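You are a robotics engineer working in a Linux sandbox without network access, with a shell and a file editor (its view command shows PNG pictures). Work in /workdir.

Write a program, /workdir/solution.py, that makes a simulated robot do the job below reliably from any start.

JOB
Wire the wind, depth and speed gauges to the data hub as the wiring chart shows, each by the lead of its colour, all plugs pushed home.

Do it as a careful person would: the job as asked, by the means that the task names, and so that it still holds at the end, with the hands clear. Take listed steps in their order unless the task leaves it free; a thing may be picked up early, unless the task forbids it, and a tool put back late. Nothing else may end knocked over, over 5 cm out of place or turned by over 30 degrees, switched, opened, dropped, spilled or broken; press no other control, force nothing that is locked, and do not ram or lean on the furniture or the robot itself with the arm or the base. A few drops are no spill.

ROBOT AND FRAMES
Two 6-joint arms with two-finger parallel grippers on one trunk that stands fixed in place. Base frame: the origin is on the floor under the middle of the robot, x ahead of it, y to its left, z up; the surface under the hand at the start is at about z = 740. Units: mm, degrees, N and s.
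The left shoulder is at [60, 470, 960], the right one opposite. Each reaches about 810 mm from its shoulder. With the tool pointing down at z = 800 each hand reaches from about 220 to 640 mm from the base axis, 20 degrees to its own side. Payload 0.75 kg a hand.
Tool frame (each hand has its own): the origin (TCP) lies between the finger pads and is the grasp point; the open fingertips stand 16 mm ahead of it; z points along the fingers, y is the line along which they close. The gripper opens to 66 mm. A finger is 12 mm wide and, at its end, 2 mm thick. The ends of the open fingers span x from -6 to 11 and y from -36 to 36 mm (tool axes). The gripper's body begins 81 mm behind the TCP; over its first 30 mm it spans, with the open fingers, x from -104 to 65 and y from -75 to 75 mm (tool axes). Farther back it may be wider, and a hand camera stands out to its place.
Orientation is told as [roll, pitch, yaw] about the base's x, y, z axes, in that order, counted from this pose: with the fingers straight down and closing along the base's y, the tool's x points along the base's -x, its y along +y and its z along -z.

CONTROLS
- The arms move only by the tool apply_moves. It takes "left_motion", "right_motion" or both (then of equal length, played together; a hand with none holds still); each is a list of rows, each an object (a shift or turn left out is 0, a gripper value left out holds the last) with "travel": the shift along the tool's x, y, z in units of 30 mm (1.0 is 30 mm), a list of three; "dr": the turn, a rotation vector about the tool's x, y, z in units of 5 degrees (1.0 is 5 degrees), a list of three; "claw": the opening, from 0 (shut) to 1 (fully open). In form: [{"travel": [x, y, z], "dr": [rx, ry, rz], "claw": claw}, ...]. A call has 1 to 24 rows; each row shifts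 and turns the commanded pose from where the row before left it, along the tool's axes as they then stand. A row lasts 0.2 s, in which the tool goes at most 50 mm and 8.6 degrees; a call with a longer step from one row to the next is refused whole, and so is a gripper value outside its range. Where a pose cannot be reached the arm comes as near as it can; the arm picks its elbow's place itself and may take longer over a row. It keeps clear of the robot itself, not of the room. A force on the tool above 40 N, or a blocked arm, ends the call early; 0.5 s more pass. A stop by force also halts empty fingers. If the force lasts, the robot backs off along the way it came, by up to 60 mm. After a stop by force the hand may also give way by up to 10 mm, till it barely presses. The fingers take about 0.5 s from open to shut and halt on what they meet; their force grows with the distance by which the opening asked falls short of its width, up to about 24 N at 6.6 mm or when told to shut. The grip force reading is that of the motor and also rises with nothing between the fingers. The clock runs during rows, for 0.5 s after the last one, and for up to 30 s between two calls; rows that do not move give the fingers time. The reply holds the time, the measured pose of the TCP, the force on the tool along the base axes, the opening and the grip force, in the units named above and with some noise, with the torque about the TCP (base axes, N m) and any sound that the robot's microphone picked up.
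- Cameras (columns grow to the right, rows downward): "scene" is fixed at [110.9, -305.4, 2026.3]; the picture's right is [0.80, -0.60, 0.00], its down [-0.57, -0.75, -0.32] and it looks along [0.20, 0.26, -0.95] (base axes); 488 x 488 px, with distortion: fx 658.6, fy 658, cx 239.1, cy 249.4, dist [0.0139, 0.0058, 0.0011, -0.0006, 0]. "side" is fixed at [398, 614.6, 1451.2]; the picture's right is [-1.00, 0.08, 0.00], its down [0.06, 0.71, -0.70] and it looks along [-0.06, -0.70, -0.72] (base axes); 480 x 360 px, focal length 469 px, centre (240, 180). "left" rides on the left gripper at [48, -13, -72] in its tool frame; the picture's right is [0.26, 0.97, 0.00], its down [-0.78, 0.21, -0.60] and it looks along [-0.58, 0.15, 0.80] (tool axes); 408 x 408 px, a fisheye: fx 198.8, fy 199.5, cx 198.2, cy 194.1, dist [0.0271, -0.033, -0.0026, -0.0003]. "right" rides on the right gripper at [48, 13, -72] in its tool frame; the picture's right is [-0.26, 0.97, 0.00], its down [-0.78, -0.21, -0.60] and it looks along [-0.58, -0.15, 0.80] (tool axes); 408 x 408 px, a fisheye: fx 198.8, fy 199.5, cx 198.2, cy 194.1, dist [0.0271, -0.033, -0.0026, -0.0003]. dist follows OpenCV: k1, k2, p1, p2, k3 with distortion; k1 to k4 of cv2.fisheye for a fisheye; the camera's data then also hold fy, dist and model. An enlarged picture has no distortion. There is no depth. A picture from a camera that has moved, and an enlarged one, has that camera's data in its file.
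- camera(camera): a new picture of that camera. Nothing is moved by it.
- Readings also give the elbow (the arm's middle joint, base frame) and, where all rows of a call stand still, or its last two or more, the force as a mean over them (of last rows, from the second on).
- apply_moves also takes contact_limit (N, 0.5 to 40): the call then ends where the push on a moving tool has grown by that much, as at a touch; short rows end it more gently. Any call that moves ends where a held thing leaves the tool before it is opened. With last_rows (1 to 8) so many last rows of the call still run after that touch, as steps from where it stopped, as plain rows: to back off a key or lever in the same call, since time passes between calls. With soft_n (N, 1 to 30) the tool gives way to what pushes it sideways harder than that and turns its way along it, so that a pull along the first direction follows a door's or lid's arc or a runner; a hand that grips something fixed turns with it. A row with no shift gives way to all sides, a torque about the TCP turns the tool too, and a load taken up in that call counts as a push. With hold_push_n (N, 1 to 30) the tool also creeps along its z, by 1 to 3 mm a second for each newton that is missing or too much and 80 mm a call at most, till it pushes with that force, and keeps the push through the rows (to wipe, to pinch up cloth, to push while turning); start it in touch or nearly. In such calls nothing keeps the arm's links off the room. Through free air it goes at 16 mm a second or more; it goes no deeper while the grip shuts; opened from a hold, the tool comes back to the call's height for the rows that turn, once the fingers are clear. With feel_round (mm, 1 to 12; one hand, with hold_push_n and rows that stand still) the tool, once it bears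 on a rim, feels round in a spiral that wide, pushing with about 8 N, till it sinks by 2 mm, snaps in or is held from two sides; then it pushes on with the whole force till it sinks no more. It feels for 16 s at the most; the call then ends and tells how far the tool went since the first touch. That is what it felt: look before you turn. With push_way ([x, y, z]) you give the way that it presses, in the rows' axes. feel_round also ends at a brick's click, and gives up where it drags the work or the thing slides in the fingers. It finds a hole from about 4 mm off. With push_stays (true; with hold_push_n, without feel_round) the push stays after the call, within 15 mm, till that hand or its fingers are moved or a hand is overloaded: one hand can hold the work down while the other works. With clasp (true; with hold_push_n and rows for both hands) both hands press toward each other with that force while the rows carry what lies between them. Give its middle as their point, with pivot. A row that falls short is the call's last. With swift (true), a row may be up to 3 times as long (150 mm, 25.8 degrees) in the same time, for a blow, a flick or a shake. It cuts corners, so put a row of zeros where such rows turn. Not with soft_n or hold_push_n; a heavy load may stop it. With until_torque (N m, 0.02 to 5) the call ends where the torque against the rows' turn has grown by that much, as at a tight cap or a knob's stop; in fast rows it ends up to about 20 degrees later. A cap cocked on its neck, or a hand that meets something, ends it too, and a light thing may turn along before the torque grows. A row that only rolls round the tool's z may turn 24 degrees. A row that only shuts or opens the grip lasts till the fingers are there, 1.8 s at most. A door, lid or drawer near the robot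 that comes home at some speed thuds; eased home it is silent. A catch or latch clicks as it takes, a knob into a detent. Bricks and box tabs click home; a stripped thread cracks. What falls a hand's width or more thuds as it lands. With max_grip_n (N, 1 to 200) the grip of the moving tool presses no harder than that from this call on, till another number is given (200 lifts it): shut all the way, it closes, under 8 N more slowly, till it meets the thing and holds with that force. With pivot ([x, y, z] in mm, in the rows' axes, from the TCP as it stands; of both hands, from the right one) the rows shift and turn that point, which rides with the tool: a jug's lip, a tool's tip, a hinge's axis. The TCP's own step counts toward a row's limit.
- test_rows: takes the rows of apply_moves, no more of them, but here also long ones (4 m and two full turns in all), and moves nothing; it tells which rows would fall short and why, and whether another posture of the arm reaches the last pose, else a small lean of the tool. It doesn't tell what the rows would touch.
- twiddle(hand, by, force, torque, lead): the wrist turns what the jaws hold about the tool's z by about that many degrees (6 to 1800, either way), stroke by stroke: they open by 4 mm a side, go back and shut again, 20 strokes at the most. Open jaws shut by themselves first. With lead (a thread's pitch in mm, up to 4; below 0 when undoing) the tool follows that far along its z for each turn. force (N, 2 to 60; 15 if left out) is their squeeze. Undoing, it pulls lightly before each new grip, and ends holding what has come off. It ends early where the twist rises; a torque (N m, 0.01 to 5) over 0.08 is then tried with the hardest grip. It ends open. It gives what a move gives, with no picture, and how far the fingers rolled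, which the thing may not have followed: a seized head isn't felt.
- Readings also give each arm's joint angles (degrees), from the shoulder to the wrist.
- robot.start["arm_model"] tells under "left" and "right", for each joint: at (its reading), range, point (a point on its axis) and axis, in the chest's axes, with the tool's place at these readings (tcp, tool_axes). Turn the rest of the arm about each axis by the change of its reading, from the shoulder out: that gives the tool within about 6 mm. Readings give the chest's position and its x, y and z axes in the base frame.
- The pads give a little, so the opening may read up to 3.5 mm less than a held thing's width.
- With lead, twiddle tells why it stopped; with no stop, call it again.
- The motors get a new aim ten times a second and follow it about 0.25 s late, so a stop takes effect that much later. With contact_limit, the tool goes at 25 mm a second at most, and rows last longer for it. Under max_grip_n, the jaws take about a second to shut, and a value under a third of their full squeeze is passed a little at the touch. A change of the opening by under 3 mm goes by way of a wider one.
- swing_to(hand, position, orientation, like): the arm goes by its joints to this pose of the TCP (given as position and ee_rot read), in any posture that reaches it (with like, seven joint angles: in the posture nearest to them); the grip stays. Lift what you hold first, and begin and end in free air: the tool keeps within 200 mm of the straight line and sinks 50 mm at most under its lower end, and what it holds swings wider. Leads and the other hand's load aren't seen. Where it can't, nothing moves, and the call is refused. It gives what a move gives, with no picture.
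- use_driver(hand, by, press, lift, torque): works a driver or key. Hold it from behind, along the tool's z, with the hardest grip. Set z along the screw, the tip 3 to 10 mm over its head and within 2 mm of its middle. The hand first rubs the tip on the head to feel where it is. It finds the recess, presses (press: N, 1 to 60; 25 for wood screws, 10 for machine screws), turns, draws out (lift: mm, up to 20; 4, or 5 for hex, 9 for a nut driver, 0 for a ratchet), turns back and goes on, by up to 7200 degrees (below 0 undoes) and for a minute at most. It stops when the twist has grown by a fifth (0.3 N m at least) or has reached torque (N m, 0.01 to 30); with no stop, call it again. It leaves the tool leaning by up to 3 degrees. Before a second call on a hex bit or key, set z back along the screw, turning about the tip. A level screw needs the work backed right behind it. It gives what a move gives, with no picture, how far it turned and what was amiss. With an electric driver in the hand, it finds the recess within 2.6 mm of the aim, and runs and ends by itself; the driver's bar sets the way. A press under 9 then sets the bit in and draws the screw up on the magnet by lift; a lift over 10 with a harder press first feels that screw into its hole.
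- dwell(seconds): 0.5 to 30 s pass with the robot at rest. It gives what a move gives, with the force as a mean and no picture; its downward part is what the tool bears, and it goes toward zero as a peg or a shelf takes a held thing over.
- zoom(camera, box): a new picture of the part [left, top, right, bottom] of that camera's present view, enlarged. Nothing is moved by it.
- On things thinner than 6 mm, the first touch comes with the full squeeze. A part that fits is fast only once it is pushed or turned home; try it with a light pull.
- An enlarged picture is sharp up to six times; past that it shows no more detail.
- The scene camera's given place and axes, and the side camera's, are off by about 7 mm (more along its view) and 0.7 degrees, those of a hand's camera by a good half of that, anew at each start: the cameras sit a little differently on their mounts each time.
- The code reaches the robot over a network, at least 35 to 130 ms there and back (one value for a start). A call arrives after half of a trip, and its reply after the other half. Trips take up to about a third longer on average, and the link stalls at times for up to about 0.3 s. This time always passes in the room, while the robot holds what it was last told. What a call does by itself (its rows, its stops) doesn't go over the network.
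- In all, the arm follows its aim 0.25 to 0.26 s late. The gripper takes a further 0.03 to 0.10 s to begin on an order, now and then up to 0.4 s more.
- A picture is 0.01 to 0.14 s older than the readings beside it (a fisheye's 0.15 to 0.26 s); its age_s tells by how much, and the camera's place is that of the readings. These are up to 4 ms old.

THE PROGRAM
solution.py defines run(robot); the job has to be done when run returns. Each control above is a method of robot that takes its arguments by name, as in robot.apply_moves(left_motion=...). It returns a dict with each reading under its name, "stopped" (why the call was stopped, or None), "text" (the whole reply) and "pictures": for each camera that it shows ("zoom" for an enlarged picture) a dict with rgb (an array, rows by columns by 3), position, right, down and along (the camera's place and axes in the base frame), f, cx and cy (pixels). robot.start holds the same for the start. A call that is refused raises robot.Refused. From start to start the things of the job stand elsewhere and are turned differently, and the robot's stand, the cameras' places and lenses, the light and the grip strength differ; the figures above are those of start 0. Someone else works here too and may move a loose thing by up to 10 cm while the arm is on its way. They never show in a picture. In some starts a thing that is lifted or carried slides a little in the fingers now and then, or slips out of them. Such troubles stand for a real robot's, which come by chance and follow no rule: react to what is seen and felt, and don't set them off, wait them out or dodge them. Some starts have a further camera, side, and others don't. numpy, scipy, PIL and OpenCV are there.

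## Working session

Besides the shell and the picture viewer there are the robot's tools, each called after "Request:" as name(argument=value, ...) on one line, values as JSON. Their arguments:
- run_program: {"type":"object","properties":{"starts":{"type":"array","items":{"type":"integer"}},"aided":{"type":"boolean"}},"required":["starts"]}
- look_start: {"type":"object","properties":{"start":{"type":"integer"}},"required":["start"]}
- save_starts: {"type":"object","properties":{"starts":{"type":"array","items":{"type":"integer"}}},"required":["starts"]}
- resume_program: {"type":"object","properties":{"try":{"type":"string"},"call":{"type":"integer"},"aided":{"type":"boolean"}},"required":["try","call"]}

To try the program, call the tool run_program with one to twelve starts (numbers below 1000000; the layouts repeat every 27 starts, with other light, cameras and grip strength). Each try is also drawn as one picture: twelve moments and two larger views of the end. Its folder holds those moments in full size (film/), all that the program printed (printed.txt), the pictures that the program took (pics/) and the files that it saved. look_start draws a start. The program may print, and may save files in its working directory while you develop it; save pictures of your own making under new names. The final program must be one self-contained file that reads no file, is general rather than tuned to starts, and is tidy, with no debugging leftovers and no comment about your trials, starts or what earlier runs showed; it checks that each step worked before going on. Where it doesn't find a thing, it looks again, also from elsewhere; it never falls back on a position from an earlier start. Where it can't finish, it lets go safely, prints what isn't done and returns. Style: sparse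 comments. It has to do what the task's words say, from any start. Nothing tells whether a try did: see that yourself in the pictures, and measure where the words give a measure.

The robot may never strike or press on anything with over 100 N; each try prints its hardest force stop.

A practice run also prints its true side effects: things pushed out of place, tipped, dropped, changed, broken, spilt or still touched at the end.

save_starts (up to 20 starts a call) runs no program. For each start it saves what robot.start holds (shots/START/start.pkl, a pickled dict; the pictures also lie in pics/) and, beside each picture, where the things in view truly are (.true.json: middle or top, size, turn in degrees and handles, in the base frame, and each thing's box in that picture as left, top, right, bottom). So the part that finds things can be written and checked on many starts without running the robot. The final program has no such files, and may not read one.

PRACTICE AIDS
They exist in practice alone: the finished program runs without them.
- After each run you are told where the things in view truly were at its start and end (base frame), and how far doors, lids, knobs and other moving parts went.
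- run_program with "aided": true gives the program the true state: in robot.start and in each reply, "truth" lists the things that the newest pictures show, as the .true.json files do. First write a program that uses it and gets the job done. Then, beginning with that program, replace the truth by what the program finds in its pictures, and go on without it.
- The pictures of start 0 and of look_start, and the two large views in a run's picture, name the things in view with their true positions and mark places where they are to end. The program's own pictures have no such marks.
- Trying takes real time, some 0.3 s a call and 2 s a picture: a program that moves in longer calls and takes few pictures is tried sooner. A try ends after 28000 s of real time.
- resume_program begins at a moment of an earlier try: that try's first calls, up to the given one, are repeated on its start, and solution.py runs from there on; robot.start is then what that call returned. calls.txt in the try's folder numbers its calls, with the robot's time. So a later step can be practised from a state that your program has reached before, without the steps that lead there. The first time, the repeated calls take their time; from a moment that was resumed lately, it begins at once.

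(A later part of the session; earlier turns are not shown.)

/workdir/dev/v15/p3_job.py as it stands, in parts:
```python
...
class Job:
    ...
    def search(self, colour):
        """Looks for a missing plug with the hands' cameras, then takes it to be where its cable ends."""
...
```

Request:
run_program(starts=[161,182,3,4,7,10,12,13])

```text
start 161: the program ran to its end; ended at 821 s after 660 calls; force stops 0; side effects: none; picture: runs/027_start161/film.png
truly, at the start (base frame, mm): yellow lead middle [249.0, 86.0, 743.0]; yellow plug middle [350.0, 156.0, 748.0], turned -78.0 degrees; yellow plug middle [369.0, 62.0, 748.0], turned -78.0 degrees; red lead middle [341.0, 100.0, 749.0]; red plug middle [456.0, 146.0, 748.0], turned -94.0 degrees; red plug middle [450.0, 50.0, 748.0], turned -94.0 degrees; blue lead middle [275.0, -131.0, 743.0]; blue plug middle [382.0, -72.0, 748.0], turned -84.0 degrees; blue plug middle [392.0, -168.0, 748.0], turned -84.0 degrees; red t-shirt middle [365.0, -359.0, 767.0], its own corners (two of the hem, then the upper outer ends) [[393.0, -372.0, 746.0], [404.0, -349.0, 746.0], [354.0, -267.0, 745.0], [458.0, -435.0, 745.0]], the middle of its top edge [351.0, -403.0, 745.0], 25% lying open; scrap tray middle [320.0, 385.0, 752.0], turned -90.0 degrees; new filter element middle [500.0, 378.0, 776.0], turned -90.0 degrees; washing basket middle [488.0, -348.0, 765.0], turned -90.0 degrees; yellow t-shirt middle [593.0, -342.0, 778.0], its own corners (two of the hem, then the upper outer ends) [[610.0, -320.0, 745.0], [602.0, -371.0, 746.0], [630.0, -424.0, 745.0], [543.0, -294.0, 745.0]], the middle of its top edge [596.0, -371.0, 811.0], 18% lying open; wiring chart middle [721.0, 66.0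, 873.0], turned -89.0 degrees
truly, at the end (base frame, mm): yellow lead middle [405.0, 58.0, 760.0]; yellow plug middle [508.0, 157.0, 781.0], turned -90.0 degrees; yellow plug middle [508.0, -35.0, 782.0], turned -91.0 degrees; red lead middle [403.0, -47.0, 764.0]; red plug middle [508.0, 47.0, 782.0], turned -90.0 degrees; red plug middle [507.0, -135.0, 782.0], turned -90.0 degrees; blue lead middle [399.0, 172.0, 761.0]; blue plug middle [508.0, 240.0, 782.0], turned -90.0 degrees; blue plug middle [508.0, 102.0, 782.0], turned -90.0 degrees; tee bolt middle [419.0, 607.0, 807.0], turned -140.0 degrees; clogged filter element middle [305.0, 585.0, 776.0], turned -90.0 degrees; red t-shirt middle [365.0, -359.0, 767.0], its own corners (two of the hem, then the upper outer ends) [[393.0, -372.0, 746.0], [404.0, -349.0, 746.0], [354.0, -267.0, 745.0], [458.0, -435.0, 745.0]], the middle of its top edge [351.0, -403.0, 745.0], 25% lying open; scrap tray middle [320.0, 385.0, 752.0], turned -90.0 degrees; new filter element middle [500.0, 378.0, 776.0], turned -90.0 degrees; washing basket middle [488.0, -348.0, 765.0], turned -90.0 degrees; yellow t-shirt middle [593.0, -342.0, 778.0], its own corners (two of the hem, then the upper outer ends) [[610.0, -320.0, 745.0], [602.0, -371.0, 746.0], [630.0, -424.0, 745.0], [543.0, -294.0, 745.0]], the middle of its top edge [596.0, -371.0, 811.0], 18% lying open
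calls 660 troubles 5

start 182: the program ran to its end; ended at 515 s after 410 calls; force stops 0; side effects: none; picture: runs/027_start182/film.png
truly, at the start (base frame, mm): yellow lead middle [307.0, 203.0, 743.0]; yellow plug middle [423.0, 240.0, 748.0], turned -91.0 degrees; yellow plug middle [418.0, 152.0, 748.0], turned -95.0 degrees; red lead middle [326.0, 80.0, 743.0]; red plug middle [451.0, 76.0, 748.0], turned -109.0 degrees; red plug middle [408.0, -9.0, 748.0], turned -115.0 degrees; blue lead middle [353.0, -138.0, 743.0]; blue plug middle [475.0, -155.0, 748.0], turned -121.0 degrees; blue plug middle [426.0, -238.0, 748.0], turned -121.0 degrees; red t-shirt middle [365.0, -409.0, 767.0], its own corners (two of the hem, then the upper outer ends) [[393.0, -422.0, 746.0], [404.0, -399.0, 746.0], [354.0, -317.0, 745.0], [458.0, -485.0, 745.0]], the middle of its top edge [351.0, -453.0, 745.0], 25% lying open; washing basket middle [488.0, -398.0, 765.0], turned -90.0 degrees; yellow t-shirt middle [593.0, -392.0, 778.0], its own corners (two of the hem, then the upper outer ends) [[610.0, -370.0, 745.0], [602.0, -421.0, 746.0], [630.0, -474.0, 745.0], [543.0, -344.0, 745.0]], the middle of its top edge [596.0, -421.0, 811.0], 18% lying open; scrap tray middle [320.0, 335.0, 752.0], turned -90.0 degrees; wiring chart middle [726.0, 0.0, 873.0], turned -90.0 degrees; new filter element middle [500.0, 328.0, 776.0], turned -90.0 degrees
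truly, at the end (base frame, mm): yellow lead middle [404.0, 8.0, 760.0]; yellow plug middle [507.0, 107.0, 782.0], turned -89.0 degrees; yellow plug middle [507.0, -85.0, 781.0], turned -91.0 degrees; red lead middle [404.0, -93.0, 759.0]; red plug middle [508.0, -2.0, 781.0], turned -90.0 degrees; red plug middle [508.0, -185.0, 782.0], turned -90.0 degrees; blue lead middle [399.0, 115.0, 761.0]; blue plug middle [508.0, 190.0, 783.0], turned -89.0 degrees; blue plug middle [507.0, 52.0, 781.0], turned -88.0 degrees; tee bolt middle [419.0, 557.0, 807.0], turned -140.0 degrees; clogged filter element middle [305.0, 535.0, 776.0], turned -90.0 degrees; red t-shirt middle [365.0, -409.0, 767.0], its own corners (two of the hem, then the upper outer ends) [[393.0, -422.0, 746.0], [404.0, -399.0, 746.0], [354.0, -317.0, 745.0], [458.0, -485.0, 745.0]], the middle of its top edge [351.0, -453.0, 745.0], 25% lying open; scrap tray middle [320.0, 335.0, 752.0], turned -90.0 degrees; washing basket middle [488.0, -398.0, 765.0], turned -90.0 degrees; new filter element middle [500.0, 328.0, 776.0], turned -90.0 degrees; filter lid middle [520.0, 662.0, 776.0], turned -90.0 degrees
calls 410 troubles 1

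start 3: the program ran to its end; ended at 470 s after 315 calls; force stops 0; side effects: none; picture: runs/027_start3/film.png
truly, at the start (base frame, mm): yellow lead middle [311.0, 172.0, 743.0]; yellow plug middle [411.0, 244.0, 748.0], turned -77.0 degrees; yellow plug middle [432.0, 150.0, 748.0], turned -77.0 degrees; red lead middle [339.0, -46.0, 743.0]; red plug middle [442.0, 21.0, 748.0], turned -80.0 degrees; red plug middle [459.0, -73.0, 748.0], turned -80.0 degrees; blue lead middle [326.0, -227.0, 743.0]; blue plug middle [413.0, -144.0, 748.0], turned -66.0 degrees; blue plug middle [452.0, -232.0, 748.0], turned -66.0 degrees; red t-shirt middle [365.0, -409.0, 767.0], its own corners (two of the hem, then the upper outer ends) [[393.0, -422.0, 746.0], [404.0, -399.0, 746.0], [354.0, -317.0, 745.0], [458.0, -485.0, 745.0]], the middle of its top edge [351.0, -453.0, 745.0], 25% lying open; scrap tray middle [320.0, 335.0, 752.0], turned -90.0 degrees; washing basket middle [488.0, -398.0, 765.0], turned -90.0 degrees; new filter element middle [500.0, 328.0, 776.0], turned -90.0 degrees; yellow t-shirt middle [593.0, -392.0, 778.0], its own corners (two of the hem, then the upper outer ends) [[610.0, -370.0, 745.0], [602.0, -421.0, 746.0], [630.0, -474.0, 745.0], [543.0, -344.0, 745.0]], the middle of its top edge [596.0, -421.0, 811.0], 18% lying open; wiring chart middle [721.0, 10.0, 873.0], turned -88.0 degrees
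truly, at the end (base frame, mm): yellow lead middle [405.0, 11.0, 761.0]; yellow plug middle [508.0, 107.0, 782.0], turned -90.0 degrees; yellow plug middle [508.0, -85.0, 782.0], turned -90.0 degrees; red lead middle [403.0, -94.0, 760.0]; red plug middle [507.0, -3.0, 781.0], turned -90.0 degrees; red plug middle [508.0, -185.0, 782.0], turned -90.0 degrees; blue lead middle [398.0, 128.0, 760.0]; blue plug middle [508.0, 190.0, 781.0], turned -89.0 degrees; blue plug middle [506.0, 54.0, 781.0], turned -91.0 degrees; tee bolt middle [419.0, 557.0, 807.0], turned -140.0 degrees; clogged filter element middle [305.0, 535.0, 776.0], turned -90.0 degrees; red t-shirt middle [365.0, -409.0, 767.0], its own corners (two of the hem, then the upper outer ends) [[393.0, -422.0, 746.0], [404.0, -399.0, 746.0], [354.0, -317.0, 745.0], [458.0, -485.0, 745.0]], the middle of its top edge [351.0, -453.0, 745.0], 25% lying open; scrap tray middle [320.0, 335.0, 752.0], turned -90.0 degrees; washing basket middle [488.0, -398.0, 765.0], turned -90.0 degrees; new filter element middle [500.0, 328.0, 776.0], turned -90.0 degrees; filter lid middle [520.0, 662.0, 776.0], turned -90.0 degrees
calls 315 troubles 1

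start 4: the program ran to its end; ended at 453 s after 288 calls; force stops 0; side effects: none; picture: runs/027_start4/film.png
truly, at the start (base frame, mm): yellow lead middle [322.0, 268.0, 743.0]; yellow plug middle [446.0, 279.0, 748.0], turned -109.0 degrees; yellow plug middle [415.0, 189.0, 748.0], turned -109.0 degrees; red lead middle [320.0, 107.0, 743.0]; red plug middle [438.0, 142.0, 748.0], turned -96.0 degrees; red plug middle [427.0, 47.0, 748.0], turned -96.0 degrees; blue lead middle [277.0, -89.0, 743.0]; blue plug middle [388.0, -36.0, 748.0], turned -88.0 degrees; blue plug middle [392.0, -132.0, 748.0], turned -88.0 degrees; new filter element middle [500.0, 378.0, 776.0], turned -90.0 degrees; scrap tray middle [320.0, 385.0, 752.0], turned -90.0 degrees; red t-shirt middle [365.0, -359.0, 767.0], its own corners (two of the hem, then the upper outer ends) [[393.0, -372.0, 746.0], [404.0, -349.0, 746.0], [354.0, -267.0, 745.0], [458.0, -434.0, 745.0]], the middle of its top edge [351.0, -402.0, 745.0], 25% lying open; washing basket middle [488.0, -348.0, 765.0], turned -90.0 degrees; wiring chart middle [721.0, 58.0, 873.0], turned -89.0 degrees; yellow t-shirt middle [593.0, -341.0, 778.0], its own corners (two of the hem, then the upper outer ends) [[610.0, -319.0, 745.0], [602.0, -371.0, 746.0], [630.0, -424.0, 745.0], [543.0, -294.0, 745.0]], the middle of its top edge [596.0, -371.0, 811.0], 18% lying open; tee bolt middle [419.0, 608.0, 807.0], turned -140.0 degrees
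truly, at the end (base frame, mm): yellow lead middle [404.0, 59.0, 760.0]; yellow plug middle [507.0, 158.0, 782.0], turned -90.0 degrees; yellow plug middle [508.0, -35.0, 781.0], turned -90.0 degrees; red lead middle [403.0, -42.0, 761.0]; red plug middle [507.0, 48.0, 783.0], turned -90.0 degrees; red plug middle [507.0, -135.0, 782.0], turned -90.0 degrees; blue lead middle [399.0, 172.0, 760.0]; blue plug middle [508.0, 240.0, 781.0], turned -90.0 degrees; blue plug middle [508.0, 102.0, 781.0], turned -89.0 degrees; tee bolt middle [419.0, 608.0, 807.0], turned -140.0 degrees; clogged filter element middle [305.0, 585.0, 776.0], turned -90.0 degrees; red t-shirt middle [365.0, -359.0, 767.0], its own corners (two of the hem, then the upper outer ends) [[393.0, -372.0, 746.0], [404.0, -349.0, 746.0], [354.0, -267.0, 745.0], [458.0, -434.0, 745.0]], the middle of its top edge [351.0, -402.0, 745.0], 25% lying open; scrap tray middle [320.0, 385.0, 752.0], turned -90.0 degrees; new filter element middle [500.0, 378.0, 776.0], turned -90.0 degrees; washing basket middle [488.0, -348.0, 765.0], turned -90.0 degrees; yellow t-shirt middle [593.0, -341.0, 778.0], its own corners (two of the hem, then the upper outer ends) [[610.0, -319.0, 745.0], [602.0, -371.0, 746.0], [630.0, -424.0, 745.0], [543.0, -294.0, 745.0]], the middle of its top edge [596.0, -371.0, 811.0], 18% lying open
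calls 288 troubles 0

start 7: the program ran to its end; ended at 504 s after 335 calls; force stops 0; side effects: none; picture: runs/027_start7/film.png
truly, at the start (base frame, mm): yellow lead middle [321.0, 225.0, 743.0]; yellow plug middle [444.0, 257.0, 748.0], turned -103.0 degrees; yellow plug middle [422.0, 163.0, 748.0], turned -103.0 degrees; red lead middle [304.0, -17.0, 743.0]; red plug middle [397.0, 64.0, 748.0], turned -72.0 degrees; red plug middle [426.0, -27.0, 748.0], turned -72.0 degrees; blue lead middle [279.0, -137.0, 743.0]; blue plug middle [387.0, -77.0, 748.0], turned -84.0 degrees; blue plug middle [397.0, -173.0, 748.0], turned -84.0 degrees; scrap tray middle [320.0, 335.0, 752.0], turned -90.0 degrees; new filter element middle [500.0, 328.0, 776.0], turned -90.0 degrees; red t-shirt middle [365.0, -409.0, 767.0], its own corners (two of the hem, then the upper outer ends) [[393.0, -422.0, 746.0], [404.0, -399.0, 746.0], [354.0, -317.0, 745.0], [458.0, -485.0, 745.0]], the middle of its top edge [351.0, -453.0, 745.0], 25% lying open
truly, at the end (base frame, mm): yellow lead middle [405.0, 7.0, 760.0]; yellow plug middle [507.0, 107.0, 782.0], turned -90.0 degrees; yellow plug middle [508.0, -85.0, 781.0], turned -91.0 degrees; red lead middle [403.0, -94.0, 760.0]; red plug middle [508.0, -3.0, 782.0], turned -90.0 degrees; red plug middle [507.0, -185.0, 782.0], turned -90.0 degrees; blue lead middle [399.0, 121.0, 761.0]; blue plug middle [508.0, 190.0, 782.0], turned -90.0 degrees; blue plug middle [508.0, 53.0, 782.0], turned -90.0 degrees; tee bolt middle [419.0, 557.0, 807.0], turned -140.0 degrees; clogged filter element middle [305.0, 535.0, 776.0], turned -90.0 degrees; red t-shirt middle [365.0, -409.0, 767.0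], its own corners (two of the hem, then the upper outer ends) [[393.0, -422.0, 746.0], [404.0, -399.0, 746.0], [354.0, -317.0, 745.0], [458.0, -485.0, 745.0]], the middle of its top edge [351.0, -453.0, 745.0], 25% lying open; scrap tray middle [320.0, 335.0, 752.0], turned -90.0 degrees; washing basket middle [488.0, -398.0, 765.0], turned -90.0 degrees; new filter element middle [500.0, 328.0, 776.0], turned -90.0 degrees; filter lid middle [520.0, 662.0, 776.0], turned -90.0 degrees
calls 335 troubles 1

start 10: the program ran to its end; ended at 405 s after 264 calls; force stops 0; side effects: none; picture: runs/027_start10/film.png
truly, at the start (base frame, mm): yellow lead middle [285.0, 47.0, 745.0]; yellow plug middle [377.0, 128.0, 748.0], turned -71.0 degrees; yellow plug middle [408.0, 39.0, 748.0], turned -73.0 degrees; red lead middle [295.0, -44.0, 743.0]; red plug middle [413.0, -17.0, 748.0], turned -99.0 degrees; red plug middle [399.0, -111.0, 748.0], turned -101.0 degrees; blue lead middle [300.0, -227.0, 743.0]; blue plug middle [402.0, -159.0, 748.0], turned -79.0 degrees; blue plug middle [420.0, -253.0, 748.0], turned -79.0 degrees; scrap tray middle [320.0, 285.0, 752.0], turned -90.0 degrees; new filter element middle [500.0, 278.0, 776.0], turned -90.0 degrees; red t-shirt middle [365.0, -459.0, 767.0], its own corners (two of the hem, then the upper outer ends) [[393.0, -472.0, 746.0], [404.0, -449.0, 746.0], [354.0, -367.0, 745.0], [458.0, -535.0, 745.0]], the middle of its top edge [351.0, -503.0, 745.0], 25% lying open; washing basket middle [488.0, -448.0, 765.0], turned -90.0 degrees; wiring chart middle [716.0, -45.0, 873.0], turned -90.0 degrees; yellow t-shirt middle [593.0, -442.0, 778.0], its own corners (two of the hem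, then the upper outer ends) [[610.0, -420.0, 745.0], [602.0, -471.0, 746.0], [630.0, -524.0, 745.0], [543.0, -394.0, 745.0]], the middle of its top edge [596.0, -471.0, 811.0], 18% lying open
truly, at the end (base frame, mm): yellow lead middle [405.0, -40.0, 761.0]; yellow plug middle [507.0, 57.0, 782.0], turned -89.0 degrees; yellow plug middle [508.0, -135.0, 782.0], turned -90.0 degrees; red lead middle [404.0, -144.0, 760.0]; red plug middle [508.0, -52.0, 782.0], turned -90.0 degrees; red plug middle [508.0, -235.0, 782.0], turned -90.0 degrees; blue lead middle [399.0, 71.0, 760.0]; blue plug middle [508.0, 140.0, 782.0], turned -90.0 degrees; blue plug middle [508.0, 3.0, 781.0], turned -90.0 degrees; tee bolt middle [419.0, 507.0, 807.0], turned -140.0 degrees; clogged filter element middle [305.0, 485.0, 776.0], turned -90.0 degrees; red t-shirt middle [365.0, -459.0, 767.0], its own corners (two of the hem, then the upper outer ends) [[393.0, -472.0, 746.0], [404.0, -449.0, 746.0], [354.0, -367.0, 745.0], [458.0, -535.0, 745.0]], the middle of its top edge [351.0, -503.0, 745.0], 25% lying open; washing basket middle [488.0, -448.0, 765.0], turned -90.0 degrees; scrap tray middle [320.0, 285.0, 752.0], turned -90.0 degrees; filter lid middle [520.0, 612.0, 776.0], turned -90.0 degrees; new filter element middle [500.0, 278.0, 776.0], turned -90.0 degrees
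calls 264 troubles 0

start 12: the program ran to its end; ended at 511 s after 337 calls; force stops 0; side effects: none; picture: runs/027_start12/film.png
truly, at the start (base frame, mm): yellow lead middle [296.0, 199.0, 743.0]; yellow plug middle [419.0, 192.0, 748.0], turned -116.0 degrees; yellow plug middle [377.0, 106.0, 748.0], turned -116.0 degrees; red lead middle [309.0, 52.0, 743.0]; red plug middle [432.0, 49.0, 748.0], turned -108.0 degrees; red plug middle [403.0, -7.0, 748.0], turned -98.0 degrees; blue lead middle [307.0, -69.0, 743.0]; blue plug middle [428.0, -102.0, 748.0], turned -123.0 degrees; blue plug middle [366.0, -174.0, 748.0], turned -128.0 degrees; scrap tray middle [320.0, 335.0, 752.0], turned -90.0 degrees; new filter element middle [500.0, 328.0, 776.0], turned -90.0 degrees; red t-shirt middle [365.0, -409.0, 767.0], its own corners (two of the hem, then the upper outer ends) [[393.0, -422.0, 746.0], [404.0, -399.0, 746.0], [354.0, -317.0, 745.0], [458.0, -485.0, 745.0]], the middle of its top edge [351.0, -453.0, 745.0], 25% lying open
truly, at the end (base frame, mm): yellow lead middle [405.0, 11.0, 760.0]; yellow plug middle [508.0, 107.0, 782.0], turned -90.0 degrees; yellow plug middle [508.0, -85.0, 782.0], turned -90.0 degrees; red lead middle [403.0, -93.0, 759.0]; red plug middle [508.0, -2.0, 781.0], turned -90.0 degrees; red plug middle [508.0, -184.0, 782.0], turned -92.0 degrees; blue lead middle [399.0, 120.0, 761.0]; blue plug middle [508.0, 190.0, 782.0], turned -89.0 degrees; blue plug middle [508.0, 52.0, 782.0], turned -90.0 degrees; tee bolt middle [419.0, 557.0, 807.0], turned -140.0 degrees; clogged filter element middle [305.0, 535.0, 776.0], turned -90.0 degrees; red t-shirt middle [365.0, -409.0,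 767.0], its own corners (two of the hem, then the upper outer ends) [[393.0, -422.0, 746.0], [404.0, -399.0, 746.0], [354.0, -317.0, 745.0], [458.0, -485.0, 745.0]], the middle of its top edge [351.0, -453.0, 745.0], 25% lying open; scrap tray middle [320.0, 335.0, 752.0], turned -90.0 degrees; new filter element middle [500.0, 328.0, 776.0], turned -90.0 degrees; washing basket middle [488.0, -398.0, 765.0], turned -90.0 degrees; filter lid middle [520.0, 662.0, 776.0], turned -90.0 degrees
calls 337 troubles 3

start 13: the program ran to its end; ended at 484 s after 334 calls; force stops 0; side effects: none; picture: runs/027_start13/film.png
truly, at the start (base frame, mm): yellow lead middle [341.0, 165.0, 743.0]; yellow plug middle [407.0, 268.0, 748.0], turned -56.0 degrees; yellow plug middle [461.0, 189.0, 748.0], turned -56.0 degrees; red lead middle [322.0, 49.0, 744.0]; red plug middle [422.0, 117.0, 748.0], turned -77.0 degrees; red plug middle [444.0, 28.0, 748.0], turned -79.0 degrees; blue lead middle [357.0, -2.0, 743.0]; blue plug middle [474.0, -37.0, 748.0], turned -129.0 degrees; blue plug middle [414.0, -112.0, 748.0], turned -126.0 degrees; red t-shirt middle [365.0, -359.0, 767.0], its own corners (two of the hem, then the upper outer ends) [[393.0, -372.0, 746.0], [404.0, -349.0, 746.0], [354.0, -267.0, 745.0], [458.0, -435.0, 745.0]], the middle of its top edge [351.0, -403.0, 745.0], 25% lying open; scrap tray middle [320.0, 385.0, 752.0], turned -90.0 degrees; new filter element middle [500.0, 378.0, 776.0], turned -90.0 degrees; washing basket middle [488.0, -348.0, 765.0], turned -90.0 degrees; yellow t-shirt middle [593.0, -342.0, 778.0], its own corners (two of the hem, then the upper outer ends) [[610.0, -320.0, 745.0], [602.0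, -371.0, 746.0], [630.0, -424.0, 745.0], [543.0, -294.0, 745.0]], the middle of its top edge [596.0, -371.0, 811.0], 18% lying open
truly, at the end (base frame, mm): yellow lead middle [405.0, 59.0, 760.0]; yellow plug middle [508.0, 157.0, 782.0], turned -89.0 degrees; yellow plug middle [507.0, -36.0, 782.0], turned -89.0 degrees; red lead middle [403.0, -40.0, 767.0]; red plug middle [508.0, 47.0, 782.0], turned -88.0 degrees; red plug middle [507.0, -135.0, 782.0], turned 90.0 degrees; blue lead middle [399.0, 170.0, 760.0]; blue plug middle [508.0, 240.0, 782.0], turned -90.0 degrees; blue plug middle [507.0, 102.0, 781.0], turned -90.0 degrees; tee bolt middle [419.0, 607.0, 807.0], turned -140.0 degrees; clogged filter element middle [305.0, 585.0, 776.0], turned -90.0 degrees; red t-shirt middle [365.0, -359.0, 767.0], its own corners (two of the hem, then the upper outer ends) [[393.0, -372.0, 746.0], [404.0, -349.0, 746.0], [354.0, -267.0, 745.0], [458.0, -435.0, 745.0]], the middle of its top edge [351.0, -403.0, 745.0], 25% lying open; scrap tray middle [320.0, 385.0, 752.0], turned -90.0 degrees; new filter element middle [500.0, 378.0, 776.0], turned -90.0 degrees; washing basket middle [488.0, -348.0, 765.0], turned -90.0 degrees; yellow t-shirt middle [593.0, -342.0, 778.0], its own corners (two of the hem, then the upper outer ends) [[610.0, -320.0, 745.0], [602.0, -371.0, 746.0], [630.0, -424.0, 745.0], [543.0, -294.0, 745.0]], the middle of its top edge [596.0, -371.0, 811.0], 18% lying open
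calls 334 troubles 2
```

```bash
cd /workdir; for s in 161 182 3 7 12 13; do echo == $s; grep -E "TROUBLE|STOP|PROUD|pop|thud|hidden_plug|WRONG|low plug|False|push_again" runs/027_start$s/log.txt | cut -c1-150 | awk '!s[substr($0,1,5) $NF]++'; done; echo; grep -n "plan" runs/027_start161/log.txt | cut -c1-150; echo; awk '/plan blue.*-> 0.0.*roll/{f=1} f' runs/027_start3/log.txt | head -32 | cut -c1-170
```

```text
== 161
[275  358] locate TROUBLE the yellow plug has moved out of reach
[302  386] take_stock b:(-132,-278 h-0) y:(-172,52 h37)(-181,-176 h-113) seated {-237.5: 0.4, -55.0: -0.1} eyes [1178.4 1176.2] all False
[327  415] locate TROUBLE the yellow plug has moved out of reach
[354  443] take_stock b:(-134,-278 h-0) y:(-171,52 h30)(-182,-176 h-113) seated {-237.5: 0.6, -55.0: -0.1} eyes [1180.  1176.9] all False
[388  482] pick TROUBLE the fingers closed to 17.6 mm
[634  794]    low plug share 0.62
== 182
[177  230] recover TROUBLE the way is out of the right arm's reach
[332  423]    low plug share 0.63
== 3
[125  183] recover TROUBLE the way is out of the left arm's reach
[260  390] push_home False [ 8.1 -0.   0. ]
== 7
[ 48   69]    STOP stopped in row 10 (right hand): the held thing left the tool; the commanded pose is now the measured one
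[ 48   69] put_down TROUBLE the right hand was stopped: stopped in row 10 (right hand): the held thing left the tool; the commanded pose is now the me
[144  227] enter False [0. 0.] [ 0.3 -4.1  1.4]
[247  379] enter False [0. 0.] [ 0.1 -4.9  0.5]
== 12
[146  228] enter False [0. 0.] [ 2.1  0.1 -0.5]
[154  239] push_home TROUBLE the way is out of the right arm's reach
[194  300] recover TROUBLE the way is out of the right arm's reach
== 13
[157  231] plug_in TROUBLE the socket isn't clearly to be seen
[300  439]    STOP stopped in row 10 (left hand): the held thing left the tool; the commanded pose is now the measured one
[300  439] plug_in TROUBLE the left hand was stopped: stopped in row 10 (left hand): the held thing left the tool; the commanded pose is now the measu

17:[ 58   67] plan blue (-144,-174 h7) -> 137.5: right pitch 15 ASIDE RELAY to (-240,-100 h60)
26:[ 96  119] plan yellow (-156,-40 h7) -> -137.5: left pitch 15 ASIDE cost 4 open 25 RELAY to (-230,-190 h-60)
35:[136  173] plan red (-124,-79 h15) -> -237.5: right pitch 25 roll 0
55:[186  237] plan yellow (-110,-251 h-38) -> -137.5: right pitch 15 ASIDE cost 6 open 23 RELAY to (-220,-235 h-60)
64:[224  286] plan red (-165,-46 h45) -> -55.0: left pitch 25 roll 0
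83:[272  348] plan yellow (-182,-178 h-113) -> -137.5: right pitch 16 cost 2 open 27 roll 0
97:[324  405] plan yellow (-181,-176 h-113) -> -137.5: right pitch 16 cost 6 open 23 roll 0
111:[376  463] plan yellow (-181,-176 h-113) -> -137.5: left pitch 25 cost 6 open 23 roll -15
120:[415  511] plan yellow (-182,-176 h-113) -> -137.5: left pitch 25 cost 2 open 27 roll -15
143:[473  589] plan yellow (-171,52 h60) -> 55.0: left pitch 25 roll 0
162:[521  649] plan blue (-132,-278 h-0) -> 0.0: right pitch 15 RELAY to (-110,-40 h30)
171:[560  699] plan blue (-222,-48 h52) -> 137.5: left pitch 25 roll 0
190:[608  758] plan blue (-105,-44 h-30) -> 0.0: left pitch 25 roll 0

[225  341] plan blue (-73,-284 h-15) -> 0.0: right pitch 16 roll 30
[229  348] locate [-0.2  0.6  0.3] 4
[234  355] pick width 15.1
[238  361] sight ring 0.08 tip [-38.4  -4.9  -3.4] apex [-19.   -0.1  -7.2] pitch 16.3 shift [0.3 6.5 3.4] tilt [ 1.6 -2.9  1.7]
[242  362] sight ring 1.00 tip [-30.4  -1.8   3.7] apex [-19.   -0.   -7.4] pitch 16.2 shift [2.2 3.1 4. ] tilt [ 2.1 -3.7  2.7]
[245  365] sight ring 0.83 tip [-11.7   2.4   1. ] apex [-18.9  -0.1  -7.3] pitch 16.3 shift [2.2 3.3 4. ] tilt [ 2.3 -3.9  3.2]
[246  367]       tip [-3.2  1.2 -0.9]   [-10.9, -11.8, 2.4]
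[247  368]       tip [-10.2  -4.4  -5.2]   [13.0, 12.9, -5.3]
[248  370]       tip [-7.2  1.7  6.2]   [-10.4, -11.2, 1.5]
[249  372]       tip [-4.5  0.7 -0.5]   [-10.1, -11.0, 1.2]
[250  374]       tip [ 2.   0.5 -0.8] push  [-14.9, -14.6, 4.6]
[251  375]       tip [ 2.3  0.7 -0.7] push  [-10.6, -10.7, 2.4]
[251  375] enter True [0. 0.] [ 2.3  0.3 -0.9]
[252  378]       tip [ 5.5  1.  -0.8] push 4 [-19.0, -17.8, 4.4]
[253  380]       tip [ 6.6  2.2 -3.3] push 9 [1.0, 7.4, 1.0]
[254  382]       tip [ 6.5  1.4 -1.5] push 13 [-10.9, -1.5, -3.6]
[255  384]       tip [ 6.6  1.8 -1.4] push 17 [-18.7, -7.0, -4.6]
[256  386]       tip [ 8.5  1.8 -1.9] push 22 [0.2, 14.5, -2.9]
[257  388]       tip [ 9.   1.5 -1. ] push 27 [-13.8, 3.3, -5.7]
[260  390] sight ring 0.12 tip [ 8.1 -0.  -0. ] apex [-18.   -0.1  -7.5] pitch 16.1 shift [2.2 3.3 4. ] tilt [ 2.3 -3.9  3.2]
[260  390] push_home False [ 8.1 -0.   0. ]
[261  394]       tip [-34.5  -1.2  -4.4]   [10.2, 12.2, -4.6]
[263  394] sight ring 0.77 tip [-33.6  -1.8  -5.8] apex [-18.1   0.1  -7.4] pitch 17.9 shift [2.9 1.8 3.4] tilt [ 2.2 -3.9  4.1]
[266  396] sight ring 0.73 tip [-11.7   4.3   4.5] apex [-18.4   0.2  -7.8] pitch 18.0 shift [1.9 3.9 4.6] tilt [ 1.8 -3.3  3.3]
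[267  399]       tip [-2.   0.3  0.7]   [-0.1, 0.3, 1.8]
[268  401]       tip [ 2.   0.1 -0.1] push  [-13.3, -13.0, 3.6]
[269  402]       tip [ 2.5  0.1 -0.1] push  [-10.7, -12.8, 3.8]
[269  402] enter True [0. 0.] [ 2.5  0.  -0.1]
[270  405]       tip [ 5.2  0.9 -0.3] push 4 [-16.8, -15.0, 5.7]
[271  407]       tip [ 6.5  1.5 -0.6] push 9 [-8.6, -3.2, 4.2]
[272  409]       tip [ 6.8  1.7 -0.8] push 13 [-11.7, -3.3, 2.6]
[273  411]       tip [ 8.1  1.9 -1. ] push 17 [-8.3, 2.0, -0.5]
```

```bash
cd /workdir; awk '/plan blue.*-> 0.0.*roll/{f=1} f' runs/027_start3/log.txt | sed -n 33,46p | cut -c1-170; grep take_stock runs/027_start3/log.txt | tail -1; echo; grep -B9 -A3 "out of the right arm" runs/027_start12/log.txt | cut -c1-170;  grep -B5 -A2 "out of the" runs/027_start{182,3}/log.txt | cut -c20-190; echo; grep -B9 -A3 "socket isn't clearly" runs/027_start13/log.txt | cut -c1-170
```

```text
[274  412]       tip [ 8.4  2.  -0.9] push 22 [-9.3, 4.5, -3.8]
[275  414]       tip [ 8.7  1.9 -0.7] push 27 [-12.5, 4.2, -6.5]
[278  416] sight ring 0.16 tip [ 9.7  0.6 -0.8] apex [-18.2  -0.1  -7.5] pitch 16.7 shift [3.5 4.6 3.9] tilt [ 1.8 -3.4  3. ]
[278  416] push_home True [ 9.7  0.1 -1. ]
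[281  420] plug_in 
[285  427] take_stock b:(-252,50 h97) seated {-137.5: -0.3, -237.5: -0.3, 55.0: -0.3, 0.0: 1.5, -55.0: 1.1} eyes [1735.9 1735.9] all True
[285  427] plan blue (-252,50 h97) -> 137.5: left pitch 25 roll 0
[290  437] locate [-3.4  2.1  1.7] -5
[295  443] pick width 14.9
[299  450] sight ring 1.00 tip [-34.3  -1.3   2.1] apex [-20.5  -0.   -7.5] pitch 22.2 shift [ 7.5 -9.  -1.1] tilt [ 2.6 -1.2 -6.6]
[302  452] sight ring 0.72 tip [-11.    0.3   0.2] apex [-20.6   0.1  -7.3] pitch 22.1 shift [ 7.6 -7.8 -0.5] tilt [ 2.3 -1.1 -7. ]
[303  454]       tip [-4.9 -0.4 -0.7]   [-6.5, 4.6, 0.9]
[304  457]       tip [ 4.3  0.3 -0.4] push  [-11.0, 6.6, 6.8]
[304  457] enter True [0. 0.] [ 4.3  0.3 -0.4]
[315  470] take_stock  seated {137.5: -0.3, -137.5: -0.3, -237.5: -0.3, 55.0: -0.3, 0.0: 1.4, -55.0: 1.2} eyes [1735.9 1735.9] all True

[145  227]       tip [ 1.9 -0.1 -0.5] push  [-12.7, -13.8, 2.6]
[146  228]       tip [ 2.1  0.2 -0.5] push  [-7.8, -8.6, 1.9]
[146  228] enter False [0. 0.] [ 2.1  0.1 -0.5]
[147  232]       tip [-36.   -0.8  -4.9]   [9.9, 11.2, -5.0]
[149  232] sight ring 0.92 tip [-36.1  -0.6  -3.4] apex [-17.4   0.1   0.3] pitch 9.1 shift [-4.5  8.8 -3.7] tilt [-1.3 -1.6 -2.3]
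[152  234] sight ring 0.62 tip [-10.5  -1.6   4.3] apex [-17.1  -0.1  -0.1] pitch 9.2 shift [-4.3  7.9 -3.9] tilt [-1.8 -1.5 -3. ]
[153  236]       tip [-3.   1.  -0.4]   [0.6, 0.3, 1.7]
[154  239]       tip [ 2.4  0.6 -0.8] push  [-4.9, -4.9, 2.6]
[154  239] enter True [0. 0.] [ 2.4  0.6 -0.9]
[154  239] push_home TROUBLE the way is out of the right arm's reach
[154  239] plug_in TROUBLE the way is out of the right arm's reach
[158  246] recover 
[162  252] take_stock b:(-74,180 h23)(-230,-136 h-89) r:(-89,-58 h38) y:(-106,141 h-22)(-148,54 h-22) seated {-237.5: -0.2} eyes [1713.5 1713.5] all True
[162  252] plan red (-89,-58 h38) -> -55.0: right pitch 25 roll 0
--
[182  286]       tip [ 7.3  2.2 -1.6] push 9 [4.0, 14.0, -2.6]
[183  288]       tip [ 7.5  1.8 -2. ] push 13 [-13.1, -5.3, -1.1]
[184  290]       tip [ 7.6  1.9 -1.9] push 17 [-21.2, -12.1, -4.3]
[185  291]       tip [ 9.1  1.9 -2. ] push 22 [-13.2, 0.1, -4.5]
[186  293]    SOUND heard: snap
[186  293]       tip [11.6  1.4 -1.9] push 27 [-0.1, 19.5, -5.6]
[189  294] sight ring 0.11 tip [10.5  0.2  1.6] apex [-20.9  -0.4  -7.3] pitch 15.4 shift [-3.6  8.6 -1.2] tilt [-0.6 -2.5 -3. ]
[189  294] push_home True [10.5  0.2  1.6]
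[192  298] plug_in 
[194  300] recover TROUBLE the way is out of the right arm's reach
[199  307] take_stock b:(-74,180 h23)(-230,-136 h-89) y:(-106,141 h-22)(-148,54 h-22) seated {-237.5: -0.2, -55.0: 0.4} eyes [1713.5 1713.5] all True
[199  307] plan yellow (-148,54 h-22) -> -137.5: left pitch 15 RELAY to (-190,-55 h-59)
[203  316] locate [ 3.1  2.7 -1.6] -2
og.txt-[169  224]    SOUND heard: snap
og.txt-[169  224]       tip [12.7 -0.1 -0.7] push 17 [3.2, 17.1, -1.2]
og.txt-[172  225] sight ring 0.11 tip [10.9  0.   0.5] apex [-19.8   0.2  -7.8] pitch 22.9 shift [12.2 -7.9 -2.3] tilt [-3.1  0.2  0.4]
og.txt-[172  225] push_home True [10.9  0.   0.5]
og.txt-[175  229] plug_in 
og.txt:[177  230] recover TROUBLE the way is out of the right arm's reach
og.txt-[190  242]    displays 0.95 [530.2  47.3 775.6] r[ 1.2  0.4 -0.7]
og.txt-[190  242] look_down left eye [ 151.9  175.8 1178.8] was [ 152.6  171.6 1177.2]

.txt-[117  177]    SOUND heard: snap
.txt-[117  177]       tip [10.  -0.6 -4.1] push 9 [-3.8, -6.7, 3.4]
.txt-[120  178] sight ring 0.09 tip [ 9.7  0.2 -0. ] apex [-18.2   0.1  -1. ] pitch 16.1 shift [ 5.9 -7.  -0.5] tilt [ 2.4 -1.7 -6.2]
.txt-[120  178] push_home True [ 9.7  0.2 -0. ]
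.txt-[123  182] plug_in 
.txt:[125  183] recover TROUBLE the way is out of the left arm's reach
.txt-[130  190] take_stock b:(-231,-16 h75)(-73,-284 h-15) y:(-114,191 h15)(-91,99 h15) seated {-237.5: -0.3, -55.0: 1.2} eyes [1735.9 1735.9] all True
.txt-[130  190] plan yellow (-91,99 h15) -> -137.5: left pitch 15 RELAY to (-140,-40 h-15)

[128  199] plug_in 
[131  204] take_stock b:(-164,182 h52)(-234,-142 h-76) r:(-96,15 h44) y:(-117,165 h37)(-60,87 h29) seated {-237.5: 1.1} eyes [1742.7 1742.7] all True
[131  204] plan red (-96,15 h44) -> -55.0: left pitch 25 roll 0
[135  214] locate [-0.  -2.  -0.4] 1
[140  220] pick width 15.1
[143  224] sight ring 0.25 tip [-34.4   0.9   7.4] apex [-20.9  -0.   -3. ] pitch 4.4 shift [  5.8 -10.2  -0.9] tilt [ 2.6 -2.2 -3.2]
[147  226] sight ring 0.11 tip [-34.6   1.1  -1.5] apex [-22.2  -0.2  -1.3] pitch -1.7 shift [  5.8 -10.2  -0.9] tilt [ 2.6 -2.2 -3.2]
[151  228] sight ring 0.09 tip [-34.    0.1  -0.2] apex [-22.5  -0.4  -1.2] pitch -2.0 shift [  5.8 -10.2  -0.9] tilt [ 2.6 -2.2 -3.2]
[155  229] sight ring 0.11 tip [-35.3  -1.1  -0.1] apex [-22.4  -0.3  -1.2] pitch -2.4 shift [  5.8 -10.2  -0.9] tilt [ 2.6 -2.2 -3.2]
[157  231] plug_in TROUBLE the socket isn't clearly to be seen
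[161  239] recover 
[164  244] take_stock b:(-164,182 h52)(-235,-141 h-76) r:(-102,-45 h44) y:(-117,165 h37)(-60,87 h29) seated {-237.5: 1.1} eyes [1742.7 1742.7] all True
[164  244] plan red (-102,-45 h44) -> -55.0: left pitch 25 roll 0
```

```bash
cd /workdir; cat > tmp/s1.py <<'E'
import glob,re,sys,collections
rows=[]
for f in sorted(sum((glob.glob(f'runs/{r}_*/log.txt') for r in sys.argv[1:]),[])):
    cur=None
    for l in open(f):
        m=re.search(r'plan (\w+) \((-?\d+),(-?\d+) h(-?\d+)\) -> (\S+): (\w+) pitch (\d+).*roll (-?\d+)',l)
        if m: cur=dict(run=f[5:-8],y=m[5],hand=m[6],pitch=m[7],roll=abs(int(m[8])),ev=[],snap=False,force=0,hp=None); rows.append(cur)
        elif ' plan ' in l: cur=None
        if cur is None: continue
        if 'snap' in l: cur['snap']=True
        m=re.search(r'push (\d+) ',l)
        if m: cur['force']=int(m[1])
        m=re.search(r'sight .* pitch (\S+)',l)
        if m and cur['hp'] is None: cur['hp']=m[1]
        if 'enter False' in l: cur['ev'].append('e')
        if 'push_home False' in l: cur['ev'].append('P')
        if 'push_home True' in l: cur['ev'].append(f"{cur['force']}"+('' if cur['snap'] else 'NOSNAP'))
        if 'TROUBLE' in l and 'recover' not in l and 'T' not in ''.join(cur['ev']): cur['ev'].append('T:'+l.split()[-1][:8]+f"(p{cur['hp']})")
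d=collections.defaultdict(list)
for r in rows: d[r['y'],r['hand'],r['pitch'],r['roll']].append('/'.join(r['ev']))
for k in sorted(d): print(k,len(d[k]),' '.join(d[k]))
E
python3 tmp/s1.py 014 015 027; cat runs/0{14,15,27}*/log.txt | grep SOUND | sed 's/.*SOUND//' | sort | uniq -c
```

```text
('-137.5', 'left', '16', 20) 1 13
('-137.5', 'left', '16', 25) 2 27 9
('-137.5', 'left', '25', 15) 3 13 T:mm(pNone) 22
('-137.5', 'left', '25', 30) 1 17
('-137.5', 'right', '16', 0) 4 9 T:reach(pNone) T:reach(pNone) 9
('-137.5', 'right', '25', 0) 9 0 0 0 9 9 13 9 13 22
('-237.5', 'right', '16', 0) 1 13
('-237.5', 'right', '25', 0) 16 0 0 0 9 22 17 9 13 9 9 9 13 9 17 9 13
('-55.0', 'left', '25', 0) 6 13 9 T:seen(p4.4) 17 9 17
('-55.0', 'left', '25', 5) 6 P/e/e/0 9 e/13 13 9 e/9
('-55.0', 'right', '16', 0) 1 0
('-55.0', 'right', '25', 0) 3 9 27 17
('-55.0', 'right', '25', 5) 3 0 27 e/T:reach(p13.2)
('0.0', 'left', '25', 0) 10 e/0 T:reach(pNone) T:reach(pNone) 9 T:reach(pNone) 9 22 17 9 9
('0.0', 'right', '16', 25) 2 22 9
('0.0', 'right', '16', 30) 3 9 9 P/27NOSNAP
('0.0', 'right', '25', 5) 2 0 9
('0.0', 'right', '25', 20) 2 22 22
('137.5', 'left', '16', 0) 1 0
('137.5', 'left', '25', 0) 19 T:one(pNone) e/e/e/e/e/T:home(p38.1) 0 0 9 9 9 9 9 9 e/9 17 T:one(pNone) 9 9 9 9 9 13
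('55.0', 'left', '25', 0) 17 0 0 0 13 22 9 9 13 9 9 9 9 9 9 9 13 e/9
    100  heard: snap
```

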